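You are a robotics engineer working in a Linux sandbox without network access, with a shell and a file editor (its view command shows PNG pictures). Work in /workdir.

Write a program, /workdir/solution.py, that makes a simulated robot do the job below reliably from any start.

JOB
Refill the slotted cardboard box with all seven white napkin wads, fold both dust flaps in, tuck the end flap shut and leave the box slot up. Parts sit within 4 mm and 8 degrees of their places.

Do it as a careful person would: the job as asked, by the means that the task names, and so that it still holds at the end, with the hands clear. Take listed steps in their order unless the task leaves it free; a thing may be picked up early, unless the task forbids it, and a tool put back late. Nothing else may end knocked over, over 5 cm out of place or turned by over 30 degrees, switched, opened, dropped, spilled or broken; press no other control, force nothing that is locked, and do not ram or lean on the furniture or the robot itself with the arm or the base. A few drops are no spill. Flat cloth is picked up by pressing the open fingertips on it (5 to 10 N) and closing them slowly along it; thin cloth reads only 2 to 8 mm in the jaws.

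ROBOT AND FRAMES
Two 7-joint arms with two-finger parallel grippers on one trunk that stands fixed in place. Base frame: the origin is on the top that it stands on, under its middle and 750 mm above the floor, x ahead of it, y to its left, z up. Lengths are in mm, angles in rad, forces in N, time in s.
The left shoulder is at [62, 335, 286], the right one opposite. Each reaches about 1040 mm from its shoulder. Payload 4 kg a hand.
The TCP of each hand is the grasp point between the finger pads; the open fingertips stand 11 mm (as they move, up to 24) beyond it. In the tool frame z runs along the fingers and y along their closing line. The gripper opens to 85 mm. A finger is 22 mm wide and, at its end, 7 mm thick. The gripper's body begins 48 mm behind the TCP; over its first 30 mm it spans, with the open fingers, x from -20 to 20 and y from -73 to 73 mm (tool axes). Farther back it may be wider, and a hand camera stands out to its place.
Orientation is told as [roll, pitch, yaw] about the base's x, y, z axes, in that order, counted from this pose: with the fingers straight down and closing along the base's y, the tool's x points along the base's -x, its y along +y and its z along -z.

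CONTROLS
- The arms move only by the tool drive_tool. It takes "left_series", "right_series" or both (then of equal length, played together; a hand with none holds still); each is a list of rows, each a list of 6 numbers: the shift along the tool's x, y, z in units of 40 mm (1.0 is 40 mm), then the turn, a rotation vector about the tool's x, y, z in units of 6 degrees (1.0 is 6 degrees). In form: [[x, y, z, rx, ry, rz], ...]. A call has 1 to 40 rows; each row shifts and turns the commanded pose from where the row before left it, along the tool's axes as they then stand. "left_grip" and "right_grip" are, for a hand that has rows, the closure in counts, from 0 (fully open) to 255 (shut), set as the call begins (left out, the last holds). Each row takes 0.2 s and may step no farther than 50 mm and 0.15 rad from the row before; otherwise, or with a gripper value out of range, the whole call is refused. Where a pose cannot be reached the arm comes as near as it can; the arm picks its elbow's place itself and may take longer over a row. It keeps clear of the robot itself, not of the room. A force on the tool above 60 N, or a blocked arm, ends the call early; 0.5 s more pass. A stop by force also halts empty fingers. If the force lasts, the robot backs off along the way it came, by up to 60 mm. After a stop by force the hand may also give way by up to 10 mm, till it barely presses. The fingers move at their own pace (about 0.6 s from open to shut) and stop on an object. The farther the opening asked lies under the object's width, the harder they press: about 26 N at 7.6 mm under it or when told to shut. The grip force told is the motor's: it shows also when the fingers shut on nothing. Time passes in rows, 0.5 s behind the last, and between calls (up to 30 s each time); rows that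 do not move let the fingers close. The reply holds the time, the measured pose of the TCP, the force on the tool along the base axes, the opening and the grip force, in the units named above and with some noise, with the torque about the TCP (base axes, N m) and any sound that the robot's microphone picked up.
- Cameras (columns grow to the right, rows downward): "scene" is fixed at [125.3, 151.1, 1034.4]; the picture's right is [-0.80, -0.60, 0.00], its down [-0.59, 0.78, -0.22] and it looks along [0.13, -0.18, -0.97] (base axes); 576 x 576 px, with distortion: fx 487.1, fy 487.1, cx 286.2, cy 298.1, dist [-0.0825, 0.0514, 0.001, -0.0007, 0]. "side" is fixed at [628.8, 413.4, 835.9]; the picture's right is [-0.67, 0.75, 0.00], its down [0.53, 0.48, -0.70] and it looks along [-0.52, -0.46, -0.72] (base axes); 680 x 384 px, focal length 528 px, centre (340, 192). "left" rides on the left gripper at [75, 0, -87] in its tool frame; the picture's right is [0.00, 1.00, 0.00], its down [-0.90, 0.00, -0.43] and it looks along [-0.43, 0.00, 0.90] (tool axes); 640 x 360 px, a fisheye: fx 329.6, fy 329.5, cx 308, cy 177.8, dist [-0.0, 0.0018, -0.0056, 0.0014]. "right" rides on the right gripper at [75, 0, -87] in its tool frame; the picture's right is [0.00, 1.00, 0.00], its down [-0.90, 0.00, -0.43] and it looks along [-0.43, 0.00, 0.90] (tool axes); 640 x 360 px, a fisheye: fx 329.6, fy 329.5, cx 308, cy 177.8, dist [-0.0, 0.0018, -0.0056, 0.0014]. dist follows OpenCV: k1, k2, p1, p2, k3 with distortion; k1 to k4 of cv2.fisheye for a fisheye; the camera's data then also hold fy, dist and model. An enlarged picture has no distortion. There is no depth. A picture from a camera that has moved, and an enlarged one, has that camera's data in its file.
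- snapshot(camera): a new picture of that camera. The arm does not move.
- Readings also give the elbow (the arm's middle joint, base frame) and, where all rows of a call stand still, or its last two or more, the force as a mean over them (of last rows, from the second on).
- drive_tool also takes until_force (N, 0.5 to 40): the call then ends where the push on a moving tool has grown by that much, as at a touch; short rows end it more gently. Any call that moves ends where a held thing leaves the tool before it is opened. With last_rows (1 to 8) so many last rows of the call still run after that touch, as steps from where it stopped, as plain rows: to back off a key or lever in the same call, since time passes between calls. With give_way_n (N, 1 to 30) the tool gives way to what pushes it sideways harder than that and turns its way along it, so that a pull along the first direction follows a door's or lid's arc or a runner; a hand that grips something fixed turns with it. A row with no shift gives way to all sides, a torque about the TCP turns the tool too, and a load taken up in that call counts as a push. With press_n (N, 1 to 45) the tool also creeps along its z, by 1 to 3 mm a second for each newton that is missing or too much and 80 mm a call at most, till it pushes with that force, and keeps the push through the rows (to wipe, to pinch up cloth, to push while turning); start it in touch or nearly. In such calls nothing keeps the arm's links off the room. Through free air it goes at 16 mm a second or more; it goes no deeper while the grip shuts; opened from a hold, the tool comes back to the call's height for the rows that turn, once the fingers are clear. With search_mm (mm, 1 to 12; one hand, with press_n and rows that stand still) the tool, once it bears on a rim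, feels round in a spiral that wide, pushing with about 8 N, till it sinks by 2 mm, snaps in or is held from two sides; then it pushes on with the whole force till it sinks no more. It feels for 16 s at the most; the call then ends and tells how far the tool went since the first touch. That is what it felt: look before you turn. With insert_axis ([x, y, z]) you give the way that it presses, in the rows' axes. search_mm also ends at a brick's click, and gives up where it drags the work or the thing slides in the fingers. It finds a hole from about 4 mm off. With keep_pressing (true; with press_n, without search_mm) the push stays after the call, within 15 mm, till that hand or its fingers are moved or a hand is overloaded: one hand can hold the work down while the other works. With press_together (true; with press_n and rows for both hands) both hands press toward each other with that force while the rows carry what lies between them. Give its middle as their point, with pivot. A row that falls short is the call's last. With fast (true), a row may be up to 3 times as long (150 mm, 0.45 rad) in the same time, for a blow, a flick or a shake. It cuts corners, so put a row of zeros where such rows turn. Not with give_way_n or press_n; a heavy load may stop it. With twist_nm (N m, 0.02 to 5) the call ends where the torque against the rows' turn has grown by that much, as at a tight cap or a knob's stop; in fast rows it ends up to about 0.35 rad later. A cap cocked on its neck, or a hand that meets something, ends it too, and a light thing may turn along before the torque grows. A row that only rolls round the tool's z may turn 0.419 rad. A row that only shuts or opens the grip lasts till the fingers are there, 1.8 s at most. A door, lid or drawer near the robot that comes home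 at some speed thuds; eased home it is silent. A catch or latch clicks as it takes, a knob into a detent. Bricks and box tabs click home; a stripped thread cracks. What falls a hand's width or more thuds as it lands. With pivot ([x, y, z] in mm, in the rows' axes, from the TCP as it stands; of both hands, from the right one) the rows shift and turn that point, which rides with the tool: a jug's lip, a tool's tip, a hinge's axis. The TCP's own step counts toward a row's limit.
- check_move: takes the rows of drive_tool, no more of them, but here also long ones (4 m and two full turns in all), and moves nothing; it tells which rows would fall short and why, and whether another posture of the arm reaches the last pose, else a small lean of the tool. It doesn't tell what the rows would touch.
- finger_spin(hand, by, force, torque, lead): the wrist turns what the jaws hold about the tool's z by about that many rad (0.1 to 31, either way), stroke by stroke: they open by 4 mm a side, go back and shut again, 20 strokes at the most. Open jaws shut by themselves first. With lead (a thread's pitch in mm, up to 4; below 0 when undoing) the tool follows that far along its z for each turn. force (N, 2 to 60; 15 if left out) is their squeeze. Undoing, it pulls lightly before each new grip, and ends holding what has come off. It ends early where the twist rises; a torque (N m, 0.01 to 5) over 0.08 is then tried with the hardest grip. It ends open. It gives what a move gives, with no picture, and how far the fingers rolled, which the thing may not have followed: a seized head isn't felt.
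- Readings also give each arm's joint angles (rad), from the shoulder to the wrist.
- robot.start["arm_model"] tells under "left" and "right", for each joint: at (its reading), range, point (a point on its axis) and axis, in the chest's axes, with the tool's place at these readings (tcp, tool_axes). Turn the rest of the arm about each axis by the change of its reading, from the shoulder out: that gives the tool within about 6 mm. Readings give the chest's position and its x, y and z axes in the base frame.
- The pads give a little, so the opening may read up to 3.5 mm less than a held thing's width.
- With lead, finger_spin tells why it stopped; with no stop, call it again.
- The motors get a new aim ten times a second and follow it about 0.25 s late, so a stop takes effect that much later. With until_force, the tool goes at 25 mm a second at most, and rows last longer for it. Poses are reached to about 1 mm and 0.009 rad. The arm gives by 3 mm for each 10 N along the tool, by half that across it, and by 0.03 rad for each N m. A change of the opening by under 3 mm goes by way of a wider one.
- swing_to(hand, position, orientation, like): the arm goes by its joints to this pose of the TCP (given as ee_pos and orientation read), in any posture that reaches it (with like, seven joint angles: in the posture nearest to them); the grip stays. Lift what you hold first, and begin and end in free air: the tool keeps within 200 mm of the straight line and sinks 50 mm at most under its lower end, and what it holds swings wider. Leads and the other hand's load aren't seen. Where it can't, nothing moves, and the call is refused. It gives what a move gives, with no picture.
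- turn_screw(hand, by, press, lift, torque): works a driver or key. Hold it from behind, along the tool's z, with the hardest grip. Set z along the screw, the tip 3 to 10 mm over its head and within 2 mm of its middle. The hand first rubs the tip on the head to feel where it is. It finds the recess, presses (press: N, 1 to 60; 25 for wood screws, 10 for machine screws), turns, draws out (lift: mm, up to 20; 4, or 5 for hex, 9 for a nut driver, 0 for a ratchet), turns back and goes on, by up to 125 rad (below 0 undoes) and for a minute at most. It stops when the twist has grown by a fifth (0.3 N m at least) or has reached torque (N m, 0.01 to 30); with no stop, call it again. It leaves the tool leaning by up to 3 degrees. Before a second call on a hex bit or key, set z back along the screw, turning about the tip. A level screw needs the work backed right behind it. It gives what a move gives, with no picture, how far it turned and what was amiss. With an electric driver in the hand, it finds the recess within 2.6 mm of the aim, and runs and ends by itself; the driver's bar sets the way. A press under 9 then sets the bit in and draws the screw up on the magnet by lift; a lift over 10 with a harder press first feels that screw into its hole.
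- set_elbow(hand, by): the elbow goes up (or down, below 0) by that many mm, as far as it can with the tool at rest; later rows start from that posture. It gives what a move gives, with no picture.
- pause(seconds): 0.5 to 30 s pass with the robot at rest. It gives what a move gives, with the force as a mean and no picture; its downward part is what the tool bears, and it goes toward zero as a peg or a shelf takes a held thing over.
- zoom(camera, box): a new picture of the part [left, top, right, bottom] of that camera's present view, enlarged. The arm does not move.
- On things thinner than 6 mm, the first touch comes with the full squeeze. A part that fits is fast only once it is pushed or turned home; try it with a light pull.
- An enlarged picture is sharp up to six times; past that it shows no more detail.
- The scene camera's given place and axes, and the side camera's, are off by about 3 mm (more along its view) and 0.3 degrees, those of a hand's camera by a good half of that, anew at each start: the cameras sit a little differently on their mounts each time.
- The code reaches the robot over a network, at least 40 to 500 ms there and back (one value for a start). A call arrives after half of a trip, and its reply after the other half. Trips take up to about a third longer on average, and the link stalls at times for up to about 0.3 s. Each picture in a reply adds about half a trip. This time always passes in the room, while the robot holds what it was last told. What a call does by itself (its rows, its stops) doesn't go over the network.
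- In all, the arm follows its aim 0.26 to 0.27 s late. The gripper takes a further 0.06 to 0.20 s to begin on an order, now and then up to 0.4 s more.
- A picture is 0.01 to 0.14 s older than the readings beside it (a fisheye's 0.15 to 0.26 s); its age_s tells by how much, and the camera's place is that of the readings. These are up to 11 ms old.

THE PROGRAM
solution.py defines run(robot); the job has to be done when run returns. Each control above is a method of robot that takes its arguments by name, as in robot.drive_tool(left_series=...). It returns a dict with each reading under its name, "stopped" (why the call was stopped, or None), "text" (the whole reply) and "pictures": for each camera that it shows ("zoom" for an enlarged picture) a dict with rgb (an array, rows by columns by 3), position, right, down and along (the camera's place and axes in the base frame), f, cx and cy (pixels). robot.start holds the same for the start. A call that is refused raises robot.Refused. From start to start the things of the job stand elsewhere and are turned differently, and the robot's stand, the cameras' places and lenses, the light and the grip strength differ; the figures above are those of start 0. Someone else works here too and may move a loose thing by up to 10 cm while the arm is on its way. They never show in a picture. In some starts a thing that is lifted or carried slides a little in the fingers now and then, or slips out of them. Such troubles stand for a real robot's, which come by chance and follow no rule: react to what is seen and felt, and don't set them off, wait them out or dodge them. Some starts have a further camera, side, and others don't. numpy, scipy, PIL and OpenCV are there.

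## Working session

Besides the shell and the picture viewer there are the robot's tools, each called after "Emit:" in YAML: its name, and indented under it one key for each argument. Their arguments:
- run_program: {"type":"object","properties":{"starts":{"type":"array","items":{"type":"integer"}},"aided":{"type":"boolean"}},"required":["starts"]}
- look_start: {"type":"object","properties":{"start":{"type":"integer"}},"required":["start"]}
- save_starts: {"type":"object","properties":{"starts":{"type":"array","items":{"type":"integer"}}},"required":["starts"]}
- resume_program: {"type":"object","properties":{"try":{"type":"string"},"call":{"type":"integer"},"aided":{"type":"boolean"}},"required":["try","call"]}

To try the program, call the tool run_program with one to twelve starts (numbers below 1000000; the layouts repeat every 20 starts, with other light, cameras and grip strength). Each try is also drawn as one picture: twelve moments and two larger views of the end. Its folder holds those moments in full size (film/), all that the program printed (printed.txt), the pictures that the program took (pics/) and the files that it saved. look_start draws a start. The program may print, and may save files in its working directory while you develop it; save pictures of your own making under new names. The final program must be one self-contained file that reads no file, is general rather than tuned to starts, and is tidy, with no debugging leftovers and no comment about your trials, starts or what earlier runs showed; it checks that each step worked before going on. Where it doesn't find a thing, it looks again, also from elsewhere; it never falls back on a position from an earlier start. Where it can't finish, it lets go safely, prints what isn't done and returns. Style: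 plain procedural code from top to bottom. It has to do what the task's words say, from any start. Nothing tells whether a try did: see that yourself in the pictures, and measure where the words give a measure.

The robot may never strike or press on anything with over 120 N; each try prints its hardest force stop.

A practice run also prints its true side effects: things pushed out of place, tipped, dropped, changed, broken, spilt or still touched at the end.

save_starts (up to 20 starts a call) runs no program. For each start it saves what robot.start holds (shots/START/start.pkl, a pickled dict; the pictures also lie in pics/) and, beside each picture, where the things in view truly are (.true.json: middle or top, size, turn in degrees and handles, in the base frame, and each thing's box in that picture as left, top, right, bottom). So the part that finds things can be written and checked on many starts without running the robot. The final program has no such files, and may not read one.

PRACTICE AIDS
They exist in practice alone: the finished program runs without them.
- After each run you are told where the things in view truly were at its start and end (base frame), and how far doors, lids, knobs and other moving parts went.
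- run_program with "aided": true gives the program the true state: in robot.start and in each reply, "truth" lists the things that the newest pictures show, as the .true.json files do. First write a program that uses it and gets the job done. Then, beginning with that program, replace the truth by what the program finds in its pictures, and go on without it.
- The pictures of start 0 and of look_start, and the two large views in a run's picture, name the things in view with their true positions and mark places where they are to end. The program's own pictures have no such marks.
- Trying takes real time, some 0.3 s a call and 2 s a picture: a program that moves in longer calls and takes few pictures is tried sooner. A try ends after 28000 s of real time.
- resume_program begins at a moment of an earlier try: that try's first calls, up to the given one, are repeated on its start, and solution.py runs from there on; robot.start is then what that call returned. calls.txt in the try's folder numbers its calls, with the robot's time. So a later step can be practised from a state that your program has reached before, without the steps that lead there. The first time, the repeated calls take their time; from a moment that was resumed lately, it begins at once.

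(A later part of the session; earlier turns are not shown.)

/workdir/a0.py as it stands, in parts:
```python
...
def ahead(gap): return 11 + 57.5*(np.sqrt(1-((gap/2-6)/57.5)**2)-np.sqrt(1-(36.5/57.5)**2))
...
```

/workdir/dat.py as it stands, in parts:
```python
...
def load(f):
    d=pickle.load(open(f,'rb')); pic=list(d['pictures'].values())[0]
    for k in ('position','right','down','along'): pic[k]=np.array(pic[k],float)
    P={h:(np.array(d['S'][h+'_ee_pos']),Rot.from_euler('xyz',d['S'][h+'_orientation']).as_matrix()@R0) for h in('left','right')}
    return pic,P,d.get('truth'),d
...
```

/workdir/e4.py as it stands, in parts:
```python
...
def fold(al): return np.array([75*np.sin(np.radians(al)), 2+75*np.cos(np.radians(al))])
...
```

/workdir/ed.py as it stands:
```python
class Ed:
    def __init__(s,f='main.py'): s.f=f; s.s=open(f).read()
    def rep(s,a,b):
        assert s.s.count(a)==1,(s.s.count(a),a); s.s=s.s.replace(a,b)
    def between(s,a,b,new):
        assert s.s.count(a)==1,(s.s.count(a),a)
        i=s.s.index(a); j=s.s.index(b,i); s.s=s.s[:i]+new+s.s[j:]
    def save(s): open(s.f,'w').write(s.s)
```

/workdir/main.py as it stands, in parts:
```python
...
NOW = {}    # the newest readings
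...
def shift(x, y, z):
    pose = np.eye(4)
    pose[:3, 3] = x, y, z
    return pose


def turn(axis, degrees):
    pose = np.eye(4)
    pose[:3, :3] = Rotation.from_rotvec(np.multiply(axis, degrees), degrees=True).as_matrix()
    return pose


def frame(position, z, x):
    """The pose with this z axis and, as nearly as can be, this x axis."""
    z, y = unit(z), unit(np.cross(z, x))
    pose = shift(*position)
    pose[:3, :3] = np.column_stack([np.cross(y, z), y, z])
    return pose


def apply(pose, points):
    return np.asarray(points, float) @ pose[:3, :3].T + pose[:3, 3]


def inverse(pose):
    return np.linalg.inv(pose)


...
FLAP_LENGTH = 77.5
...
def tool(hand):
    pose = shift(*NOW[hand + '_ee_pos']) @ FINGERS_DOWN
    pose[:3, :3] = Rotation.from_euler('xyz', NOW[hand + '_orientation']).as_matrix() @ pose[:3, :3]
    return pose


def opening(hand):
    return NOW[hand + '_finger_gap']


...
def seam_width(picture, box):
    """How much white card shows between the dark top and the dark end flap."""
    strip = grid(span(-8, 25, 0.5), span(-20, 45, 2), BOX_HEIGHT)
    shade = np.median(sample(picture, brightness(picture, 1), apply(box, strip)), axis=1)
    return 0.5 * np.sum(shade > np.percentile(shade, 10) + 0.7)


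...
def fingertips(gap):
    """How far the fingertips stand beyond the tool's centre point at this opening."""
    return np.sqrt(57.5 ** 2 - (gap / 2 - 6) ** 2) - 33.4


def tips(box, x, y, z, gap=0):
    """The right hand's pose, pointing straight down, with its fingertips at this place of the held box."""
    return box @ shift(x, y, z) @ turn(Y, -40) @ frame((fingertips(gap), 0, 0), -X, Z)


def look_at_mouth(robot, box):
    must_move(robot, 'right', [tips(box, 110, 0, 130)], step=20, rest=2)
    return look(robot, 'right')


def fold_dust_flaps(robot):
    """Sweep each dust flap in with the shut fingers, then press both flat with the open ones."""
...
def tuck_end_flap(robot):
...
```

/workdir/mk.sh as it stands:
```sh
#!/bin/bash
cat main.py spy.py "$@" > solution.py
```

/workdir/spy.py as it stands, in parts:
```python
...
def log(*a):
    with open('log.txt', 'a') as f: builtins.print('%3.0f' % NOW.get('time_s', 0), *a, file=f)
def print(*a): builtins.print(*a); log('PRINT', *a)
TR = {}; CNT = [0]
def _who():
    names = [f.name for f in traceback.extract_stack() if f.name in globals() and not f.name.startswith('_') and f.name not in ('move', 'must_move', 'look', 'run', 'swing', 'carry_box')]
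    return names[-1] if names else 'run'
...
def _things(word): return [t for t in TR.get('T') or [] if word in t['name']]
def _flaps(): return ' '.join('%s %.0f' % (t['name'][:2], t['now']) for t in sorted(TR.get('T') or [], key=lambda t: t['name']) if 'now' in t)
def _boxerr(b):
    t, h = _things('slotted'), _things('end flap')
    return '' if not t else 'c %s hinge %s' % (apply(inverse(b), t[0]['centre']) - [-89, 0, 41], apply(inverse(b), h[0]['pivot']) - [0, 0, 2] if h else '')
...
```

```bash
cd /workdir && python3 - <<'EOF'
from ed import Ed
e=Ed()
e.between("# The fingertip's way while tucking","\n\n# ------","""# The fingertip's ways at the end flap: the flap's angle, mm inward of its fold, mm beyond it, the finger's slant.
SETTING = [(62, -9, 20, 50), (62, -9, -8, 50), (52, -9, -8, 50), (42, -9, -8, 50), (42, -14, 18, 50), (42, 6, 18, 50)]
TUCKING = [(42, 6, 10, 50), (42, 9, -3, 50), (34, 10, -4.5, 36), (26, 9.4, -8, 22), (18, 9.4, -10, 22),
           (11, 9, -9.7, 22), (7.5, 9, -0.5, 22)]
""")
e.between("def push_tab_in(robot, box):","def tuck_end_flap","""def finger_at_fold(box, angle, inward, beyond, slant):
    \"\"\"The right hand's pose, opened by 20 mm, with the upper fingertip's inner edge so placed at the end flap's fold.\"\"\"
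    point = apply(shift(0, 0, 2) @ turn(Y, angle), (-inward, 0, FLAP_LENGTH + beyond))
    return box @ shift(*point) @ turn(Y, -slant) @ frame((fingertips(20), 0, -10), -X, Y)


def push_tab_in(robot, box):
    \"\"\"Set the end flap half open, bend its tab down with one fingertip and swing it in under the top.

    The finger first presses along the flap, so that the flap does not swing ahead. The other finger pushes it home.
    \"\"\"
    setting, tucking = ([finger_at_fold(box, *place) for place in way] for way in (SETTING, TUCKING))
    home = shift(*-9 * box[:3, 0]) @ tucking[-1]
    must_move(robot, 'right', [setting[0] @ shift(0, 0, -30)], gap=20, rest=2)
    must_move(robot, 'right', setting, step=4, rest=2)
    must_move(robot, 'right', tucking, step=2, swivel=0.04)
    must_move(robot, 'right', [home], step=2, rest=3)
    must_move(robot, 'right', [home @ shift(0, 0, -90)], step=10, rest=0)


def pull_end_flap_open(robot, box):
    \"\"\"Hook the shut fingers behind a tab that has run up over the box's top, and bend the end flap back by it.\"\"\"
    must_move(robot, 'right', [tips(box, -15, 0, 120)], gap=0, step=20)
    must_move(robot, 'right', [tips(box, x, 0, z) for x, z in ((-20, 94), (0, 92), (15, 84), (35, 72), (52, 58))], step=4)
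    must_move(robot, 'right', [tips(box, 40, 0, 90), tips(box, 70, 0, 120)], step=10)


""")
e.save()
EOF
cat > x17.py <<'EOF'
def _finger(box, point, tilt=22, back=0, g=20):
    return box @ shift(*point) @ turn(Y, -tilt) @ frame((fingertips(g) + back, 0, -g / 2), -X, Y)
OLD = [(44, 45, 10, 0), (43, 20, 10, 0), (41, 0, 10, 0), (34, -10, 10, 2), (26, -20, 10, 4.5),
           (18, -20, 10, 6.5), (11, -20, 9.5, 6.5), (7.5, -20, 8.5, 6.5)]
_mm = must_move
def must_move(robot, hand, poses, **k):
    _mm(robot, hand, poses, **k)
    if 'box' in TR:
        robot.snapshot(camera='right'); box = TR['box']
        log(_who(), _flaps(), _boxerr(box), 'F', box[:3, :3].T @ NOW['right_ft_force'], 'gap', opening('right'), np.array(NOW['right_joint angles']))
def experiment(robot):
    NOW.update(robot.start)
    way = [apply(shift(0, 0, 2) @ turn(Y, flap) @ shift(0, 0, FLAP_LENGTH - deep) @ turn(Y, tab), (-out, 0, 0)) for flap, tab, out, deep in OLD]
    box = TR['box'] = tool('right') @ inverse(_finger(np.eye(4), way[0], 22, 6))
    raised = way[-1] + 9 * Z
    must_move(robot, 'right', [_finger(box, p) for p in way], step=2, rest=2)
    must_move(robot, 'right', [_finger(box, raised), _finger(box, raised - 9 * X)], step=2, rest=3)
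    must_move(robot, 'right', [_finger(box, raised, 22, 80)], step=10, rest=0)
    if seam_width(look_at_mouth(robot, box), box) < 13: return
    t, h = _things('slotted')[0], _things('end flap')[0]
    c, hh = apply(inverse(box), t['centre']) - [-89, 0, 41], apply(inverse(box), h['pivot']) - [0, 0, 2]
    box = TR['box'] = box @ shift(-154, 0, 90) @ turn(Y, -np.degrees(hh[2] / 154)) @ shift(154, 0, -90)
    pull_end_flap_open(robot, box)
    push_tab_in(robot, box)
    seam_width(look_at_mouth(robot, box), box)
EOF
./mk.sh x17.py
```

```text
(no output)
```

Emit:
resume_program:
  try: "runs/049_start108"
  call: 189
  aided: true

```text
start 108: the program ran to its end; ended at 422 s after 29 calls; force stops 0; side effects: napkin box is still touched; picture: runs/055_start108/film.png
truly, at the start (base frame, mm): slotted cardboard box middle [180.0, 80.0, 41.0], turned 88.0 degrees; white napkin wad middle [401.0, -240.0, 61.0], turned 80.0 degrees; white napkin wad middle [360.0, -233.0, 61.0], turned 80.0 degrees; white napkin wad middle [318.0, -226.0, 61.0], turned 80.0 degrees; white napkin wad middle [277.0, -219.0, 61.0], turned 80.0 degrees; white napkin wad middle [235.0, -212.0, 61.0], turned 80.0 degrees; white napkin wad middle [194.0, -205.0, 61.0], turned 80.0 degrees; white napkin wad middle [153.0, -198.0, 61.0], turned 80.0 degrees; front dust flap middle [243.0, -28.0, 39.0], turned to 111.0 degrees (shut 0.0, open 120.0)
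truly, at the end (base frame, mm): slotted cardboard box middle [279.0, 229.0, 105.0], turned 53.0 degrees; white napkin wad middle [260.0, 219.0, 73.0], turned -127.0 degrees; white napkin wad middle [265.0, 224.0, 79.0], turned -127.0 degrees; white napkin wad middle [277.0, 223.0, 84.0], turned -127.0 degrees; white napkin wad middle [285.0, 225.0, 89.0], turned -127.0 degrees; white napkin wad middle [285.0, 233.0, 95.0], turned -127.0 degrees; white napkin wad middle [290.0, 238.0, 100.0], turned -127.0 degrees; white napkin wad middle [293.0, 243.0, 106.0], turned -127.0 degrees; tuck tab middle [265.0, 210.0, 193.0], turned to 3.0 degrees (shut 0.0, open 80.0); box end flap middle [244.0, 183.0, 175.0], turned to -0.0 degrees (shut 0.0, open 90.0); front dust flap middle [279.0, 156.0, 172.0], turned to 1.5 degrees (shut 0.0, open 120.0); rear dust flap middle [209.0, 209.0, 172.0], turned to 1.5 degrees (shut 0.0, open 120.0); artificial rose bunch middle [-156.0, 195.0, 129.0], turned 90.0 degrees
truly, parts that move: front dust flap turns from 0 (shut) to 120 (open) degrees: 111 at the start, 1.5 to 111 on the way, 1.5 at the end; tuck tab turns from 0 (shut) to 80 (open) degrees: 44.9 at the start, -21.4 to 44.9 on the way, 3 at the end; box end flap turns from 0 (shut) to 90 (open) degrees: 44.7 at the start, -0 to 44.7 on the way, -0 at the end; rear dust flap turns from 0 (shut) to 120 (open) degrees: 16.6 at the start, 1.5 to 16.6 on the way, 1.5 at the end
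```

```bash
cd /workdir && cat runs/055_start108/log.txt | cut -c1-200
```

```text
370 experiment bo 8 fr 4 re 4 tu -21 c [-2.5  1.  -1.9] hinge [-2.3  1.8 -3.8] F [ 0.2 -0.3  2.7] gap 20.4 [ 0.7  0.6 -1.   1.6 -2.3 -1.   0.6]
374 experiment bo 0 fr 2 re 2 tu 3 c [-2.2  0.4 -0.7] hinge [-1.3  1.2 -1.9] F [2.3 0.4 2.6] gap 20.1 [ 0.7  0.7 -0.9  1.6 -2.3 -1.   0.6]
377 experiment bo 3 fr 2 re 2 tu 0 c [-1.4  0.4 -0. ] hinge [-0.3  0.6 -0. ] F [ 1.  -1.  -0.6] gap 20.1 [ 0.7  0.5 -1.   1.5 -2.4 -1.2  0.7]
380 look_at_mouth bo 3 fr 2 re 2 tu 0 c [-1.4  0.4 -0. ] hinge [-0.3  0.6 -0. ] F [ 0.9 -0.  -0. ] gap 20.1 [ 0.8  0.9 -1.3  0.9 -2.3 -1.8  2.3]
380 #9 seam_width 14.0 bo 3 fr 2 re 2 tu 0
382 pull_end_flap_open bo 3 fr 2 re 2 tu 0 c [-1.4  0.4 -0. ] hinge [-0.3  0.6 -0. ] F [1.  0.7 0.2] gap 0.0 [ 0.8  1.  -1.2  0.9 -2.2 -1.7  2.4]
389 pull_end_flap_open bo 3 fr 2 re 2 tu 0 c [-1.4  0.4 -0. ] hinge [-0.3  0.6 -0. ] F [0.5 0.  0.8] gap 0.0 [ 0.7  0.9 -1.3  1.3 -2.3 -1.6  2.2]
392 pull_end_flap_open bo 3 fr 2 re 2 tu 0 c [-1.4  0.4 -0. ] hinge [-0.3  0.6 -0. ] F [ 0.1  0.1 -0.1] gap 0.0 [ 0.8  0.9 -1.3  1.  -2.2 -1.8  2.3]
396 push_tab_in bo 3 fr 2 re 2 tu 0 c [-1.4  0.4 -0. ] hinge [-0.3  0.6 -0. ] F [-0.4  0.   0. ] gap 20.1 [ 0.8  0.8 -1.   1.1 -2.6 -1.7  0.8]
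404 push_tab_in bo 3 fr 2 re 2 tu 0 c [-1.4  0.4 -0. ] hinge [-0.3  0.6 -0. ] F [0.  0.4 0.4] gap 20.1 [ 0.8  0.9 -1.   1.  -2.6 -1.7  0.9]
414 push_tab_in bo -0 fr 2 re 2 tu 3 c [-1.4  0.4 -0. ] hinge [-0.3  0.6 -0. ] F [ 1.9  0.7 -0.4] gap 20.1 [ 0.7  0.7 -0.9  1.6 -2.3 -1.   0.6]
416 push_tab_in bo -0 fr 2 re 2 tu 3 c [-3.3 -0.4 -2.4] hinge [-3.7 -0.3 -3.7] F [5.  0.7 2.9] gap 22.0 [ 0.7  0.7 -0.9  1.6 -2.3 -1.   0.6]
418 push_tab_in bo -0 fr 2 re 2 tu 3 c [-1.4  0.4 -0. ] hinge [-0.3  0.6 -0. ] F [-0.4  1.1 -0. ] gap 19.8 [ 0.7  0.6 -1.   1.5 -2.4 -1.2  0.7]
422 look_at_mouth bo -0 fr 2 re 2 tu 3 c [-1.4  0.4 -0. ] hinge [-0.3  0.6 -0. ] F [ 0.8 -0.3  0.3] gap 19.8 [ 0.8  0.9 -1.3  0.9 -2.3 -1.8  2.3]
422 #29 seam_width 10.0 bo -0 fr 2 re 2 tu 3
422 END bo -0 fr 2 re 2 tu 3
```

```bash
cd /workdir && ls runs/055_start108/pics | grep png | tr '\n' ' '; grep seam runs/050_start108/log.txt; python3 - <<'EOF'
import cv2,numpy as np,glob,pickle
a=sorted(glob.glob('runs/055_start108/d*look_at_mouth*.pkl')+glob.glob('runs/055_start108/d*.pkl'))
a=[f for f in sorted(set(a)) if 'look_at_mouth' in f]+sorted(glob.glob('runs/050_start108/d*look_at_mouth*.pkl'))
print(a)
ims=[cv2.resize(pickle.load(open(f,'rb'))['pictures']['right']['rgb'][30:160,210:410,::-1],None,fx=4,fy=4,interpolation=cv2.INTER_CUBIC) for f in (a[1],a[3],a[-2],a[-1])]
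cv2.imwrite('v/m.png',np.vstack([np.hstack(ims[:2]),np.hstack(ims[2:])]))
EOF
```

```text
227_right.png 229_right.png 231_right.png 234_right.png 235_right.png 237_right.png 239_right.png 241_right.png 243_right.png 246_right.png 249_right.png 251_right.png 253_right.png 255_right.png 256_right.png 379 #191 seam_width 6.5 bo -0 fr 2 re 2 tu 3
['runs/055_start108/d008_look_at_mouth_right.pkl', 'runs/055_start108/d009_look_at_mouth_right.pkl', 'runs/055_start108/d028_look_at_mouth_right.pkl', 'runs/055_start108/d029_look_at_mouth_right.pkl', 'runs/050_start108/d182_look_at_mouth_right.pkl', 'runs/050_start108/d191_look_at_mouth_right.pkl']
```

View /workdir/v/m.png

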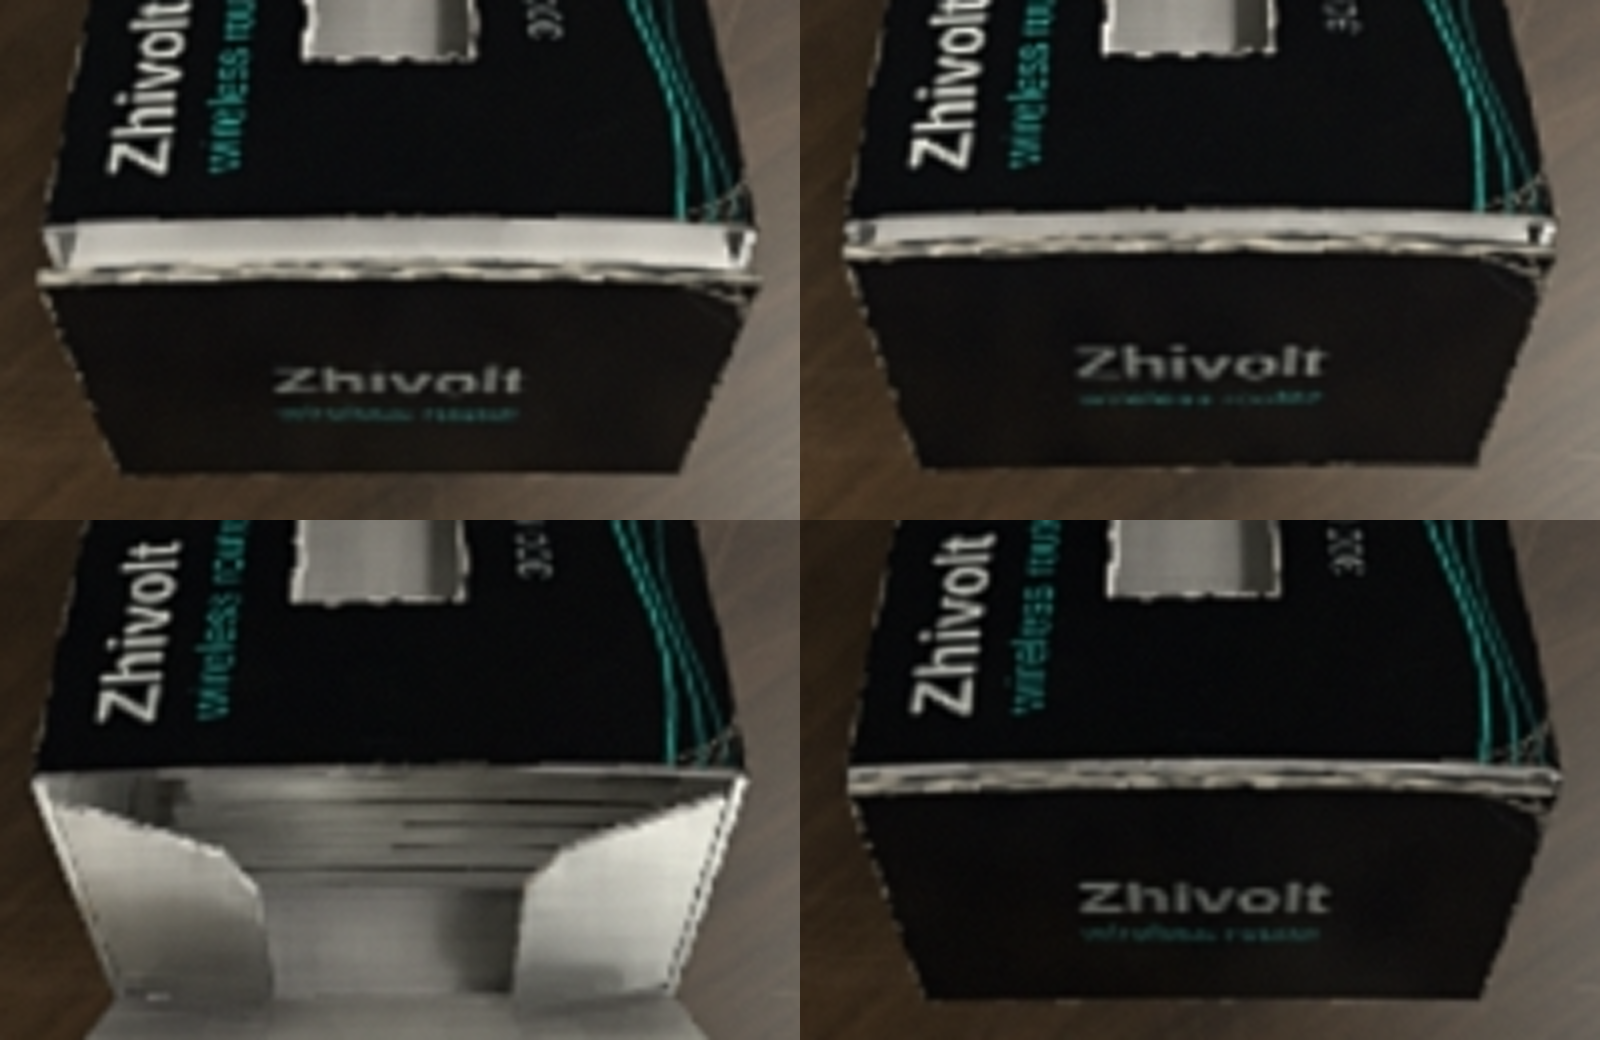

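```bash
cd /workdir && grep -h -i "click" runs/*/log.txt runs/*/printed.txt 2>/dev/null | cut -c1-160 | head -5; python3 - <<'EOF'
from ed import Ed
e=Ed()
e.between("TUCKING = [(42, 6, 10, 50)","\n\n# ------","""TUCKING = [(42, 6, 10, 50), (42, 9, -3, 50), (34, 10, -4.5, 36), (26, 9.4, -8, 22), (18, 9, -9, 17),
           (8, 6.5, -7, 14), (6.5, 5.5, 4, 14)]
""")
e.rep("home = shift(*-9 * box[:3, 0])","home = shift(*-10 * box[:3, 0])")
e.save()
EOF
cat > x18.py <<'EOF'
def _finger(box, point, tilt=22, back=0, g=20):
    return box @ shift(*point) @ turn(Y, -tilt) @ frame((fingertips(g) + back, 0, -g / 2), -X, Y)
_mm = must_move
def must_move(robot, hand, poses, **k):
    if 'box' not in TR: return _mm(robot, hand, poses, **k)
    parts = [poses[:2], poses[2:4], poses[4:5], poses[5:6], poses[6:]] if len(poses) == 7 else [poses[:4], poses[4:]] if len(poses) == 6 else [poses]
    for part in parts:
        _mm(robot, hand, part, **k)
        robot.snapshot(camera='right'); box = TR['box']
        tip = apply(inverse(box) @ tool('right'), (0, -10, fingertips(20)))
        log(_who(), 'tip', tip, _flaps(), _boxerr(box), 'F', box[:3, :3].T @ NOW['right_ft_force'], 'gap', opening('right'))
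def experiment(robot):
    NOW.update(robot.start)
    p0 = apply(shift(0, 0, 2) @ turn(Y, 44) @ shift(0, 0, FLAP_LENGTH) @ turn(Y, 45), (-10, 0, 0))
    box = tool('right') @ inverse(_finger(np.eye(4), p0, 22, 6))
    # a deliberately bad first stroke: the flap is pushed shut with its tab left up
    must_move(robot, 'right', [_finger(box, p0, 22, 30)], step=6)
    TR['box'] = box
    must_move(robot, 'right', [finger_at_fold(box, *p) for p in [(55, -9, 20, 22), (55, -9, -8, 22), (40, -9, -8, 22), (20, -9, -8, 22), (1, -9, -8, 22)]], step=4)
    must_move(robot, 'right', [tool('right') @ shift(0, 0, -80)], step=10)
    seam_width(look_at_mouth(robot, box), box)
    pull_end_flap_open(robot, box)
    push_tab_in(robot, box)
    seam_width(look_at_mouth(robot, box), box)
EOF
./mk.sh x18.py
```

```text
(no output)
```

Emit:
resume_program:
  try: "runs/049_start108"
  call: 189
  aided: true

```text
start 108: the program ran to its end; ended at 424 s after 37 calls; force stops 0; side effects: napkin box is still touched; picture: runs/056_start108/film.png
truly, at the start (base frame, mm): slotted cardboard box middle [180.0, 80.0, 41.0], turned 88.0 degrees; white napkin wad middle [401.0, -240.0, 61.0], turned 80.0 degrees; white napkin wad middle [360.0, -233.0, 61.0], turned 80.0 degrees; white napkin wad middle [318.0, -226.0, 61.0], turned 80.0 degrees; white napkin wad middle [277.0, -219.0, 61.0], turned 80.0 degrees; white napkin wad middle [235.0, -212.0, 61.0], turned 80.0 degrees; white napkin wad middle [194.0, -205.0, 61.0], turned 80.0 degrees; white napkin wad middle [153.0, -198.0, 61.0], turned 80.0 degrees; front dust flap middle [243.0, -28.0, 39.0], turned to 111.0 degrees (shut 0.0, open 120.0)
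truly, at the end (base frame, mm): slotted cardboard box middle [279.0, 229.0, 106.0], turned 53.0 degrees; white napkin wad middle [261.0, 219.0, 73.0], turned -127.0 degrees; white napkin wad middle [266.0, 224.0, 79.0], turned -127.0 degrees; white napkin wad middle [277.0, 223.0, 84.0], turned -127.0 degrees; white napkin wad middle [285.0, 225.0, 89.0], turned -127.0 degrees; white napkin wad middle [286.0, 233.0, 95.0], turned -127.0 degrees; white napkin wad middle [291.0, 238.0, 100.0], turned -127.0 degrees; white napkin wad middle [294.0, 243.0, 106.0], turned -127.0 degrees; tuck tab middle [263.0, 207.0, 205.0], turned to 46.2 degrees (shut 0.0, open 80.0); box end flap middle [243.0, 180.0, 179.0], turned to 6.8 degrees (shut 0.0, open 90.0); front dust flap middle [280.0, 156.0, 173.0], turned to 3.5 degrees (shut 0.0, open 120.0); rear dust flap middle [210.0, 208.0, 173.0], turned to 3.5 degrees (shut 0.0, open 120.0); artificial rose bunch middle [-156.0, 195.0, 129.0], turned 90.0 degrees
truly, parts that move: front dust flap turns from 0 (shut) to 120 (open) degrees: 111 at the start, 2.1 to 111 on the way, 3.5 at the end; tuck tab turns from 0 (shut) to 80 (open) degrees: 44.9 at the start, 42.5 to 60.2 on the way, 46.2 at the end; box end flap turns from 0 (shut) to 90 (open) degrees: 44.7 at the start, 1.7 to 58.5 on the way, 6.8 at the end; rear dust flap turns from 0 (shut) to 120 (open) degrees: 16.6 at the start, 2.1 to 26.8 on the way, 3.5 at the end
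```

```bash
cd /workdir && cat runs/056_start108/log.txt | cut -c1-200
```

```text
372 experiment tip [10.7  0.  70.8] bo 6 fr 3 re 3 tu 45 c [-1.4  0.4 -0. ] hinge [-0.7  1.4  0.4] F [-0.6  0.7 -0.3] gap 19.8
375 experiment tip [ 84.4  -1.8 100.7] bo 6 fr 3 re 3 tu 45 c [-1.4  0.4 -0. ] hinge [-0.7  1.4  0.4] F [-0.3  0.6 -0.1] gap 19.8
378 look_at_mouth tip [109.1  -8.6 128.8] bo 7 fr 4 re 4 tu 45 c [-1.4  0.4 -0. ] hinge [-0.7  1.4  0.4] F [ 0.  -0.2 -0.2] gap 19.8
378 #8 seam_width 20.5 bo 7 fr 4 re 4 tu 45
381 pull_end_flap_open tip [-14.5  -9.9 120.1] bo 7 fr 4 re 4 tu 45 c [-1.4  0.4 -0. ] hinge [-0.7  1.4  0.4] F [-0.4 -0.1 -0.4] gap 0.3
388 pull_end_flap_open tip [ 53.1 -10.1  59. ] bo 58 fr 27 re 27 tu 46 c [-1.4  0.4 -0. ] hinge [-0.7  1.4  0.4] F [-0.1 -0.6 -0. ] gap 0.3
390 pull_end_flap_open tip [ 69.5 -10.2 120.3] bo 58 fr 27 re 27 tu 46 c [-1.4  0.4 -0. ] hinge [-0.7  1.4  0.4] F [ 0.3  0.7 -0.2] gap 0.3
394 push_tab_in tip [109.8   1.5  62.5] bo 58 fr 27 re 27 tu 46 c [-1.4  0.4 -0. ] hinge [-0.7  1.4  0.4] F [-0.3  0.1 -0.1] gap 20.0
400 push_tab_in tip [54.6 -0.9 47.6] bo 40 fr 14 re 14 tu 46 c [-1.7  1.  -1.3] hinge [-2.5  2.  -2.1] F [ 2.1 -0.9  2.7] gap 20.0
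403 push_tab_in tip [58.6  0.3 77.4] bo 41 fr 15 re 15 tu 46 c [-0.7  0.4  0.6] hinge [0.1 1.4 1.1] F [ 0.4 -0.6 -0.4] gap 20.0
406 push_tab_in tip [44.3 -2.  64.3] bo 32 fr 11 re 11 tu 42 c [-2.2  0.4 -0.7] hinge [-1.3  1.2 -1.9] F [1.1 0.3 2.8] gap 20.0
410 push_tab_in tip [21.8  1.  67.7] bo 14 fr 5 re 5 tu 43 c [-0.7  0.4  0.6] hinge [-0.7  1.4  0.4] F [ 0.3  0.1 -0.6] gap 20.0
412 push_tab_in tip [11.9 -0.8 69.8] bo 6 fr 3 re 3 tu 43 c [-0.7  0.4  0.6] hinge [-0.7  1.4  0.4] F [ 0.2  0.2 -0.8] gap 20.0
414 push_tab_in tip [ 4.5  1.4 73. ] bo 2 fr 2 re 2 tu 60 c [-1.4  0.4 -0. ] hinge [-0.7  1.4  0.4] F [ 1.1 -1.2  0.4] gap 20.0
416 push_tab_in tip [ 2.9  0.  83.7] bo 5 fr 3 re 3 tu 44 c [-0.7  0.4  0.6] hinge [-0.7  1.4  0.4] F [0.5 0.2 0.5] gap 20.0
418 push_tab_in tip [-3.  -0.6 83.8] bo 2 fr 2 re 2 tu 50 c [-3.1  0.6  0.4] hinge [-2.4  1.6  0.9] F [ 4.7  0.3 -0.4] gap 20.0
420 push_tab_in tip [ 79.7  -0.3 103.4] bo 6 fr 3 re 3 tu 46 c [-0.7  0.4  0.6] hinge [-0.7  1.4  0.4] F [ 0.3  0.  -0.7] gap 20.0
424 look_at_mouth tip [109.8 -10.3 130.6] bo 7 fr 4 re 4 tu 46 c [-0.7  0.4  0.6] hinge [-0.7  1.4  0.4] F [-0.  -0.5 -0.3] gap 20.0
424 #37 seam_width 20.0 bo 7 fr 4 re 4 tu 46
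424 END bo 7 fr 4 re 4 tu 46
```

```bash
cd /workdir && python3 - <<'EOF'
from ed import Ed
e=Ed()
e.between("# The fingertip's ways at the end flap","\n\n# ------","""# The fingertip's way while tucking: the end flap's angle, mm inward of its fold, mm beyond it, the finger's slant.
TUCKING = [(44.5, 7, 17, 52), (44.5, 7.5, 10.5, 52), (44.5, 9.5, 7.5, 52), (44.5, 11, 4, 52), (43, 11, -3, 52),
           (34, 10, -5, 36), (26, 9.4, -8, 22), (18, 9, -9, 17), (8, 6.5, -7, 14), (6.5, 5.5, 4, 14)]
""")
e.between("def finger_at_fold","def tuck_end_flap","""def finger_at_fold(box, angle, inward, beyond, slant):
    \"\"\"The right hand's pose, opened by 20 mm, with the upper fingertip's inner edge so placed at the flap's fold.\"\"\"
    point = apply(shift(0, 0, 2) @ turn(Y, angle), (-inward, 0, FLAP_LENGTH + beyond))
    return box @ shift(*point) @ turn(Y, -slant) @ frame((fingertips(20), 0, -10), -X, Y)


def push_tab_in(robot, box):
    \"\"\"Bend the half open end flap's tab down with one fingertip, swing it in under the top and push it home.

    The finger first presses along the flap, so that the flap does not swing ahead of it.
    \"\"\"
    way = [finger_at_fold(box, *place) for place in TUCKING]
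    home = shift(*-10 * box[:3, 0]) @ way[-1]
    must_move(robot, 'right', [way[0] @ shift(0, 0, -35)], gap=20, rest=2)
    must_move(robot, 'right', way[:1], step=6, rest=2)
    must_move(robot, 'right', way[1:], step=2.5, swivel=0.05)
    must_move(robot, 'right', [home], step=2, rest=3)
    must_move(robot, 'right', [home @ shift(0, 0, -90)], step=10, rest=0)


def pull_end_flap_open(robot, box):
    \"\"\"Hook the shut fingers behind a tab that has run up over the box's top, and pull the end flap half open.\"\"\"
    must_move(robot, 'right', [tips(box, -15, 0, 120)], gap=0, step=20)
    must_move(robot, 'right', [tips(box, x, 0, z) for x, z in ((-20, 94), (0, 92), (15, 84), (38.5, 74))], step=4, rest=2)
    must_move(robot, 'right', [tips(box, 35, 0, 85), tips(box, 70, 0, 120)], step=10)


""")
e.save()
EOF
cat > x19.py <<'EOF'
def _finger(box, point, tilt=22, back=0, g=20):
    return box @ shift(*point) @ turn(Y, -tilt) @ frame((fingertips(g) + back, 0, -g / 2), -X, Y)
def _ang(robot):
    robot.snapshot(camera='right')
    return _things('end flap')[0]['now'], _things('tuck')[0]['now']
def experiment(robot):
    NOW.update(robot.start)
    p0 = apply(shift(0, 0, 2) @ turn(Y, 44) @ shift(0, 0, FLAP_LENGTH) @ turn(Y, 45), (-10, 0, 0))
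    box = tool('right') @ inverse(_finger(np.eye(4), p0, 22, 6))
    must_move(robot, 'right', [_finger(box, p0, 22, 30)], step=6)
    for off in (0, -1.5, 1.5, -3, 3, 0, -2, 2, -4, 4):
        a, b = _ang(robot)
        if a < 38:
            pull_end_flap_open(robot, box); a, b = _ang(robot); log('pulled', a, b)
        way = [finger_at_fold(box, p[0] + a - 44.5, p[1] + off, *p[2:]) for p in TUCKING]
        must_move(robot, 'right', [way[0] @ shift(0, 0, -10)], gap=20, step=15, rest=1)
        must_move(robot, 'right', way[:1], step=6, rest=2)
        t0 = apply(inverse(box @ shift(0, 0, 2) @ turn(Y, a)) @ tool('right'), (0, -10, fingertips(20)))
        must_move(robot, 'right', way[1:5], step=2.5, swivel=0.05)
        log('off', off, 't0 %.1f' % -t0[0], 'before', a, b, 'pressed', *_ang(robot), NOW['right_ft_force'], np.array(NOW['right_joint angles']))
        must_move(robot, 'right', way[3::-1], step=5)
EOF
./mk.sh x19.py
```

```text
(no output)
```

Emit:
resume_program:
  try: "runs/049_start108"
  call: 189
  aided: true

```text
start 108: the program ran to its end; ended at 454 s after 65 calls; force stops 0; side effects: napkin box is still touched; picture: runs/057_start108/film.png
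truly, at the start (base frame, mm): slotted cardboard box middle [180.0, 80.0, 41.0], turned 88.0 degrees; white napkin wad middle [401.0, -240.0, 61.0], turned 80.0 degrees; white napkin wad middle [360.0, -233.0, 61.0], turned 80.0 degrees; white napkin wad middle [318.0, -226.0, 61.0], turned 80.0 degrees; white napkin wad middle [277.0, -219.0, 61.0], turned 80.0 degrees; white napkin wad middle [235.0, -212.0, 61.0], turned 80.0 degrees; white napkin wad middle [194.0, -205.0, 61.0], turned 80.0 degrees; white napkin wad middle [153.0, -198.0, 61.0], turned 80.0 degrees; front dust flap middle [243.0, -28.0, 39.0], turned to 111.0 degrees (shut 0.0, open 120.0)
truly, at the end (base frame, mm): slotted cardboard box middle [279.0, 229.0, 105.0], turned 54.0 degrees; white napkin wad middle [261.0, 219.0, 73.0], turned -126.0 degrees; white napkin wad middle [265.0, 224.0, 78.0], turned -126.0 degrees; white napkin wad middle [277.0, 223.0, 84.0], turned -126.0 degrees; white napkin wad middle [285.0, 225.0, 89.0], turned -126.0 degrees; white napkin wad middle [286.0, 233.0, 95.0], turned -126.0 degrees; white napkin wad middle [291.0, 238.0, 100.0], turned -126.0 degrees; white napkin wad middle [294.0, 243.0, 105.0], turned -126.0 degrees; tuck tab middle [235.0, 169.0, 230.0], turned to 43.6 degrees (shut 0.0, open 80.0); box end flap middle [229.0, 161.0, 188.0], turned to 44.5 degrees (shut 0.0, open 90.0); rear dust flap middle [208.0, 206.0, 176.0], turned to 16.5 degrees (shut 0.0, open 120.0); front dust flap middle [278.0, 153.0, 175.0], turned to 16.5 degrees (shut 0.0, open 120.0); artificial rose bunch middle [-156.0, 195.0, 129.0], turned 90.0 degrees
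truly, parts that move: front dust flap turns from 0 (shut) to 120 (open) degrees: 111 at the start, 9.3 to 111 on the way, 16.5 at the end; tuck tab turns from 0 (shut) to 80 (open) degrees: 44.9 at the start, -9.3 to 45.1 on the way, 43.6 at the end; box end flap turns from 0 (shut) to 90 (open) degrees: 44.7 at the start, 27.2 to 46 on the way, 44.5 at the end; rear dust flap turns from 0 (shut) to 120 (open) degrees: 16.6 at the start, 9.3 to 17.4 on the way, 16.5 at the end
```

```bash
cd /workdir && cat runs/057_start108/log.txt | cut -c1-200
```

```text
371 off 0 t0 7.0 before 44.7 44.9 pressed 42.4 -9.3 [0.4, 0.3, 0.8] [ 0.8  0.9 -1.   1.  -2.6 -1.7  0.9]
378 off -1.5 t0 4.6 before 43.5 43.1 pressed 41.9 -5.6 [-0.1, 0.6, 1.0] [ 0.8  0.9 -1.   1.  -2.6 -1.7  0.9]
386 off 1.5 t0 8.6 before 42.5 42.8 pressed 40.1 -8.6 [-0.2, 0.4, 0.6] [ 0.8  0.9 -1.   0.9 -2.5 -1.7  0.9]
393 off -3 t0 4.1 before 41.7 43.4 pressed 39.9 -4.5 [0.0, -0.4, 0.8] [ 0.8  0.9 -1.   1.  -2.5 -1.7  0.9]
400 off 3 t0 10.2 before 39.5 43.4 pressed 39.7 43.8 [0.2, -0.1, 0.1] [ 0.9  0.9 -1.   0.9 -2.5 -1.7  0.9]
408 off 0 t0 6.9 before 39.7 43.9 pressed 37.7 -7.1 [-0.1, 0.6, 1.7] [ 0.9  0.9 -1.   0.9 -2.5 -1.7  0.9]
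416 off -2 t0 6.9 before 38.1 43.3 pressed 27.2 42.4 [0.5, 1.4, 2.5] [ 0.8  0.9 -1.   0.9 -2.5 -1.7  0.9]
429 pulled 44.7 45.0
437 off 2 t0 9.3 before 44.7 45.0 pressed 45.6 43.0 [0.4, 0.5, -0.1] [ 0.9  0.9 -0.9  0.9 -2.6 -1.7  0.9]
444 off -4 t0 3.1 before 46.0 44.6 pressed 43.4 -7.4 [-0.2, 0.0, 1.5] [ 0.8  0.9 -1.   1.  -2.6 -1.7  0.9]
452 off 4 t0 11.8 before 44.5 43.4 pressed 44.5 43.6 [0.2, -0.9, -0.5] [ 0.9  0.9 -1.   0.9 -2.6 -1.7  0.9]
454 END bo 44 fr 16 re 16 tu 44
```

```bash
cd /workdir && python3 - <<'EOF'
from ed import Ed
e=Ed()
e.rep("[(44.5, 7, 17, 52), (44.5, 7.5, 10.5, 52), (44.5, 9.5, 7.5, 52), (44.5, 11, 4, 52), (43, 11, -3, 52),","[(44.5, 5.5, 17, 55), (44.5, 6, 10.5, 55), (44.5, 8.5, 7.5, 55), (44.5, 10, 4, 55), (43, 10.5, -3, 55),")
e.rep("[way[0] @ shift(0, 0, -35)]","[way[0] @ shift(0, 0, -25)]")
e.save()
EOF
cat > x20.py <<'EOF'
_mm = must_move
def must_move(robot, hand, poses, **k):
    if _who() != 'push_tab_in' or len(poses) < 5 and k.get('step') != 2: return _mm(robot, hand, poses, **k)
    for part in [poses[:-1], poses[-1:]] if len(poses) > 5 else [poses]:
        _mm(robot, hand, part, **{**k, 'rest': 0 if len(part) > 1 else k.get('rest', 1)})
        robot.snapshot(camera='right'); box = TR['box']
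        tip = apply(inverse(box) @ tool('right'), (0, -10, fingertips(20)))
        log('tip', tip, _flaps(), _boxerr(box), 'F', box[:3, :3].T @ NOW['right_ft_force'], 'gap', opening('right'))
_hbu = hold_box_up
def hold_box_up(robot):
    TR['box'] = _hbu(robot)
    return TR['box']
def experiment(robot):
    NOW.update(robot.start)
    hold_box_up(robot)
    fold_dust_flaps(robot)
    log('before', _boxerr(TR['box']), NOW['left_grasp_force'])
    tuck_end_flap(robot)
EOF
./mk.sh x20.py
```

```text
(no output)
```

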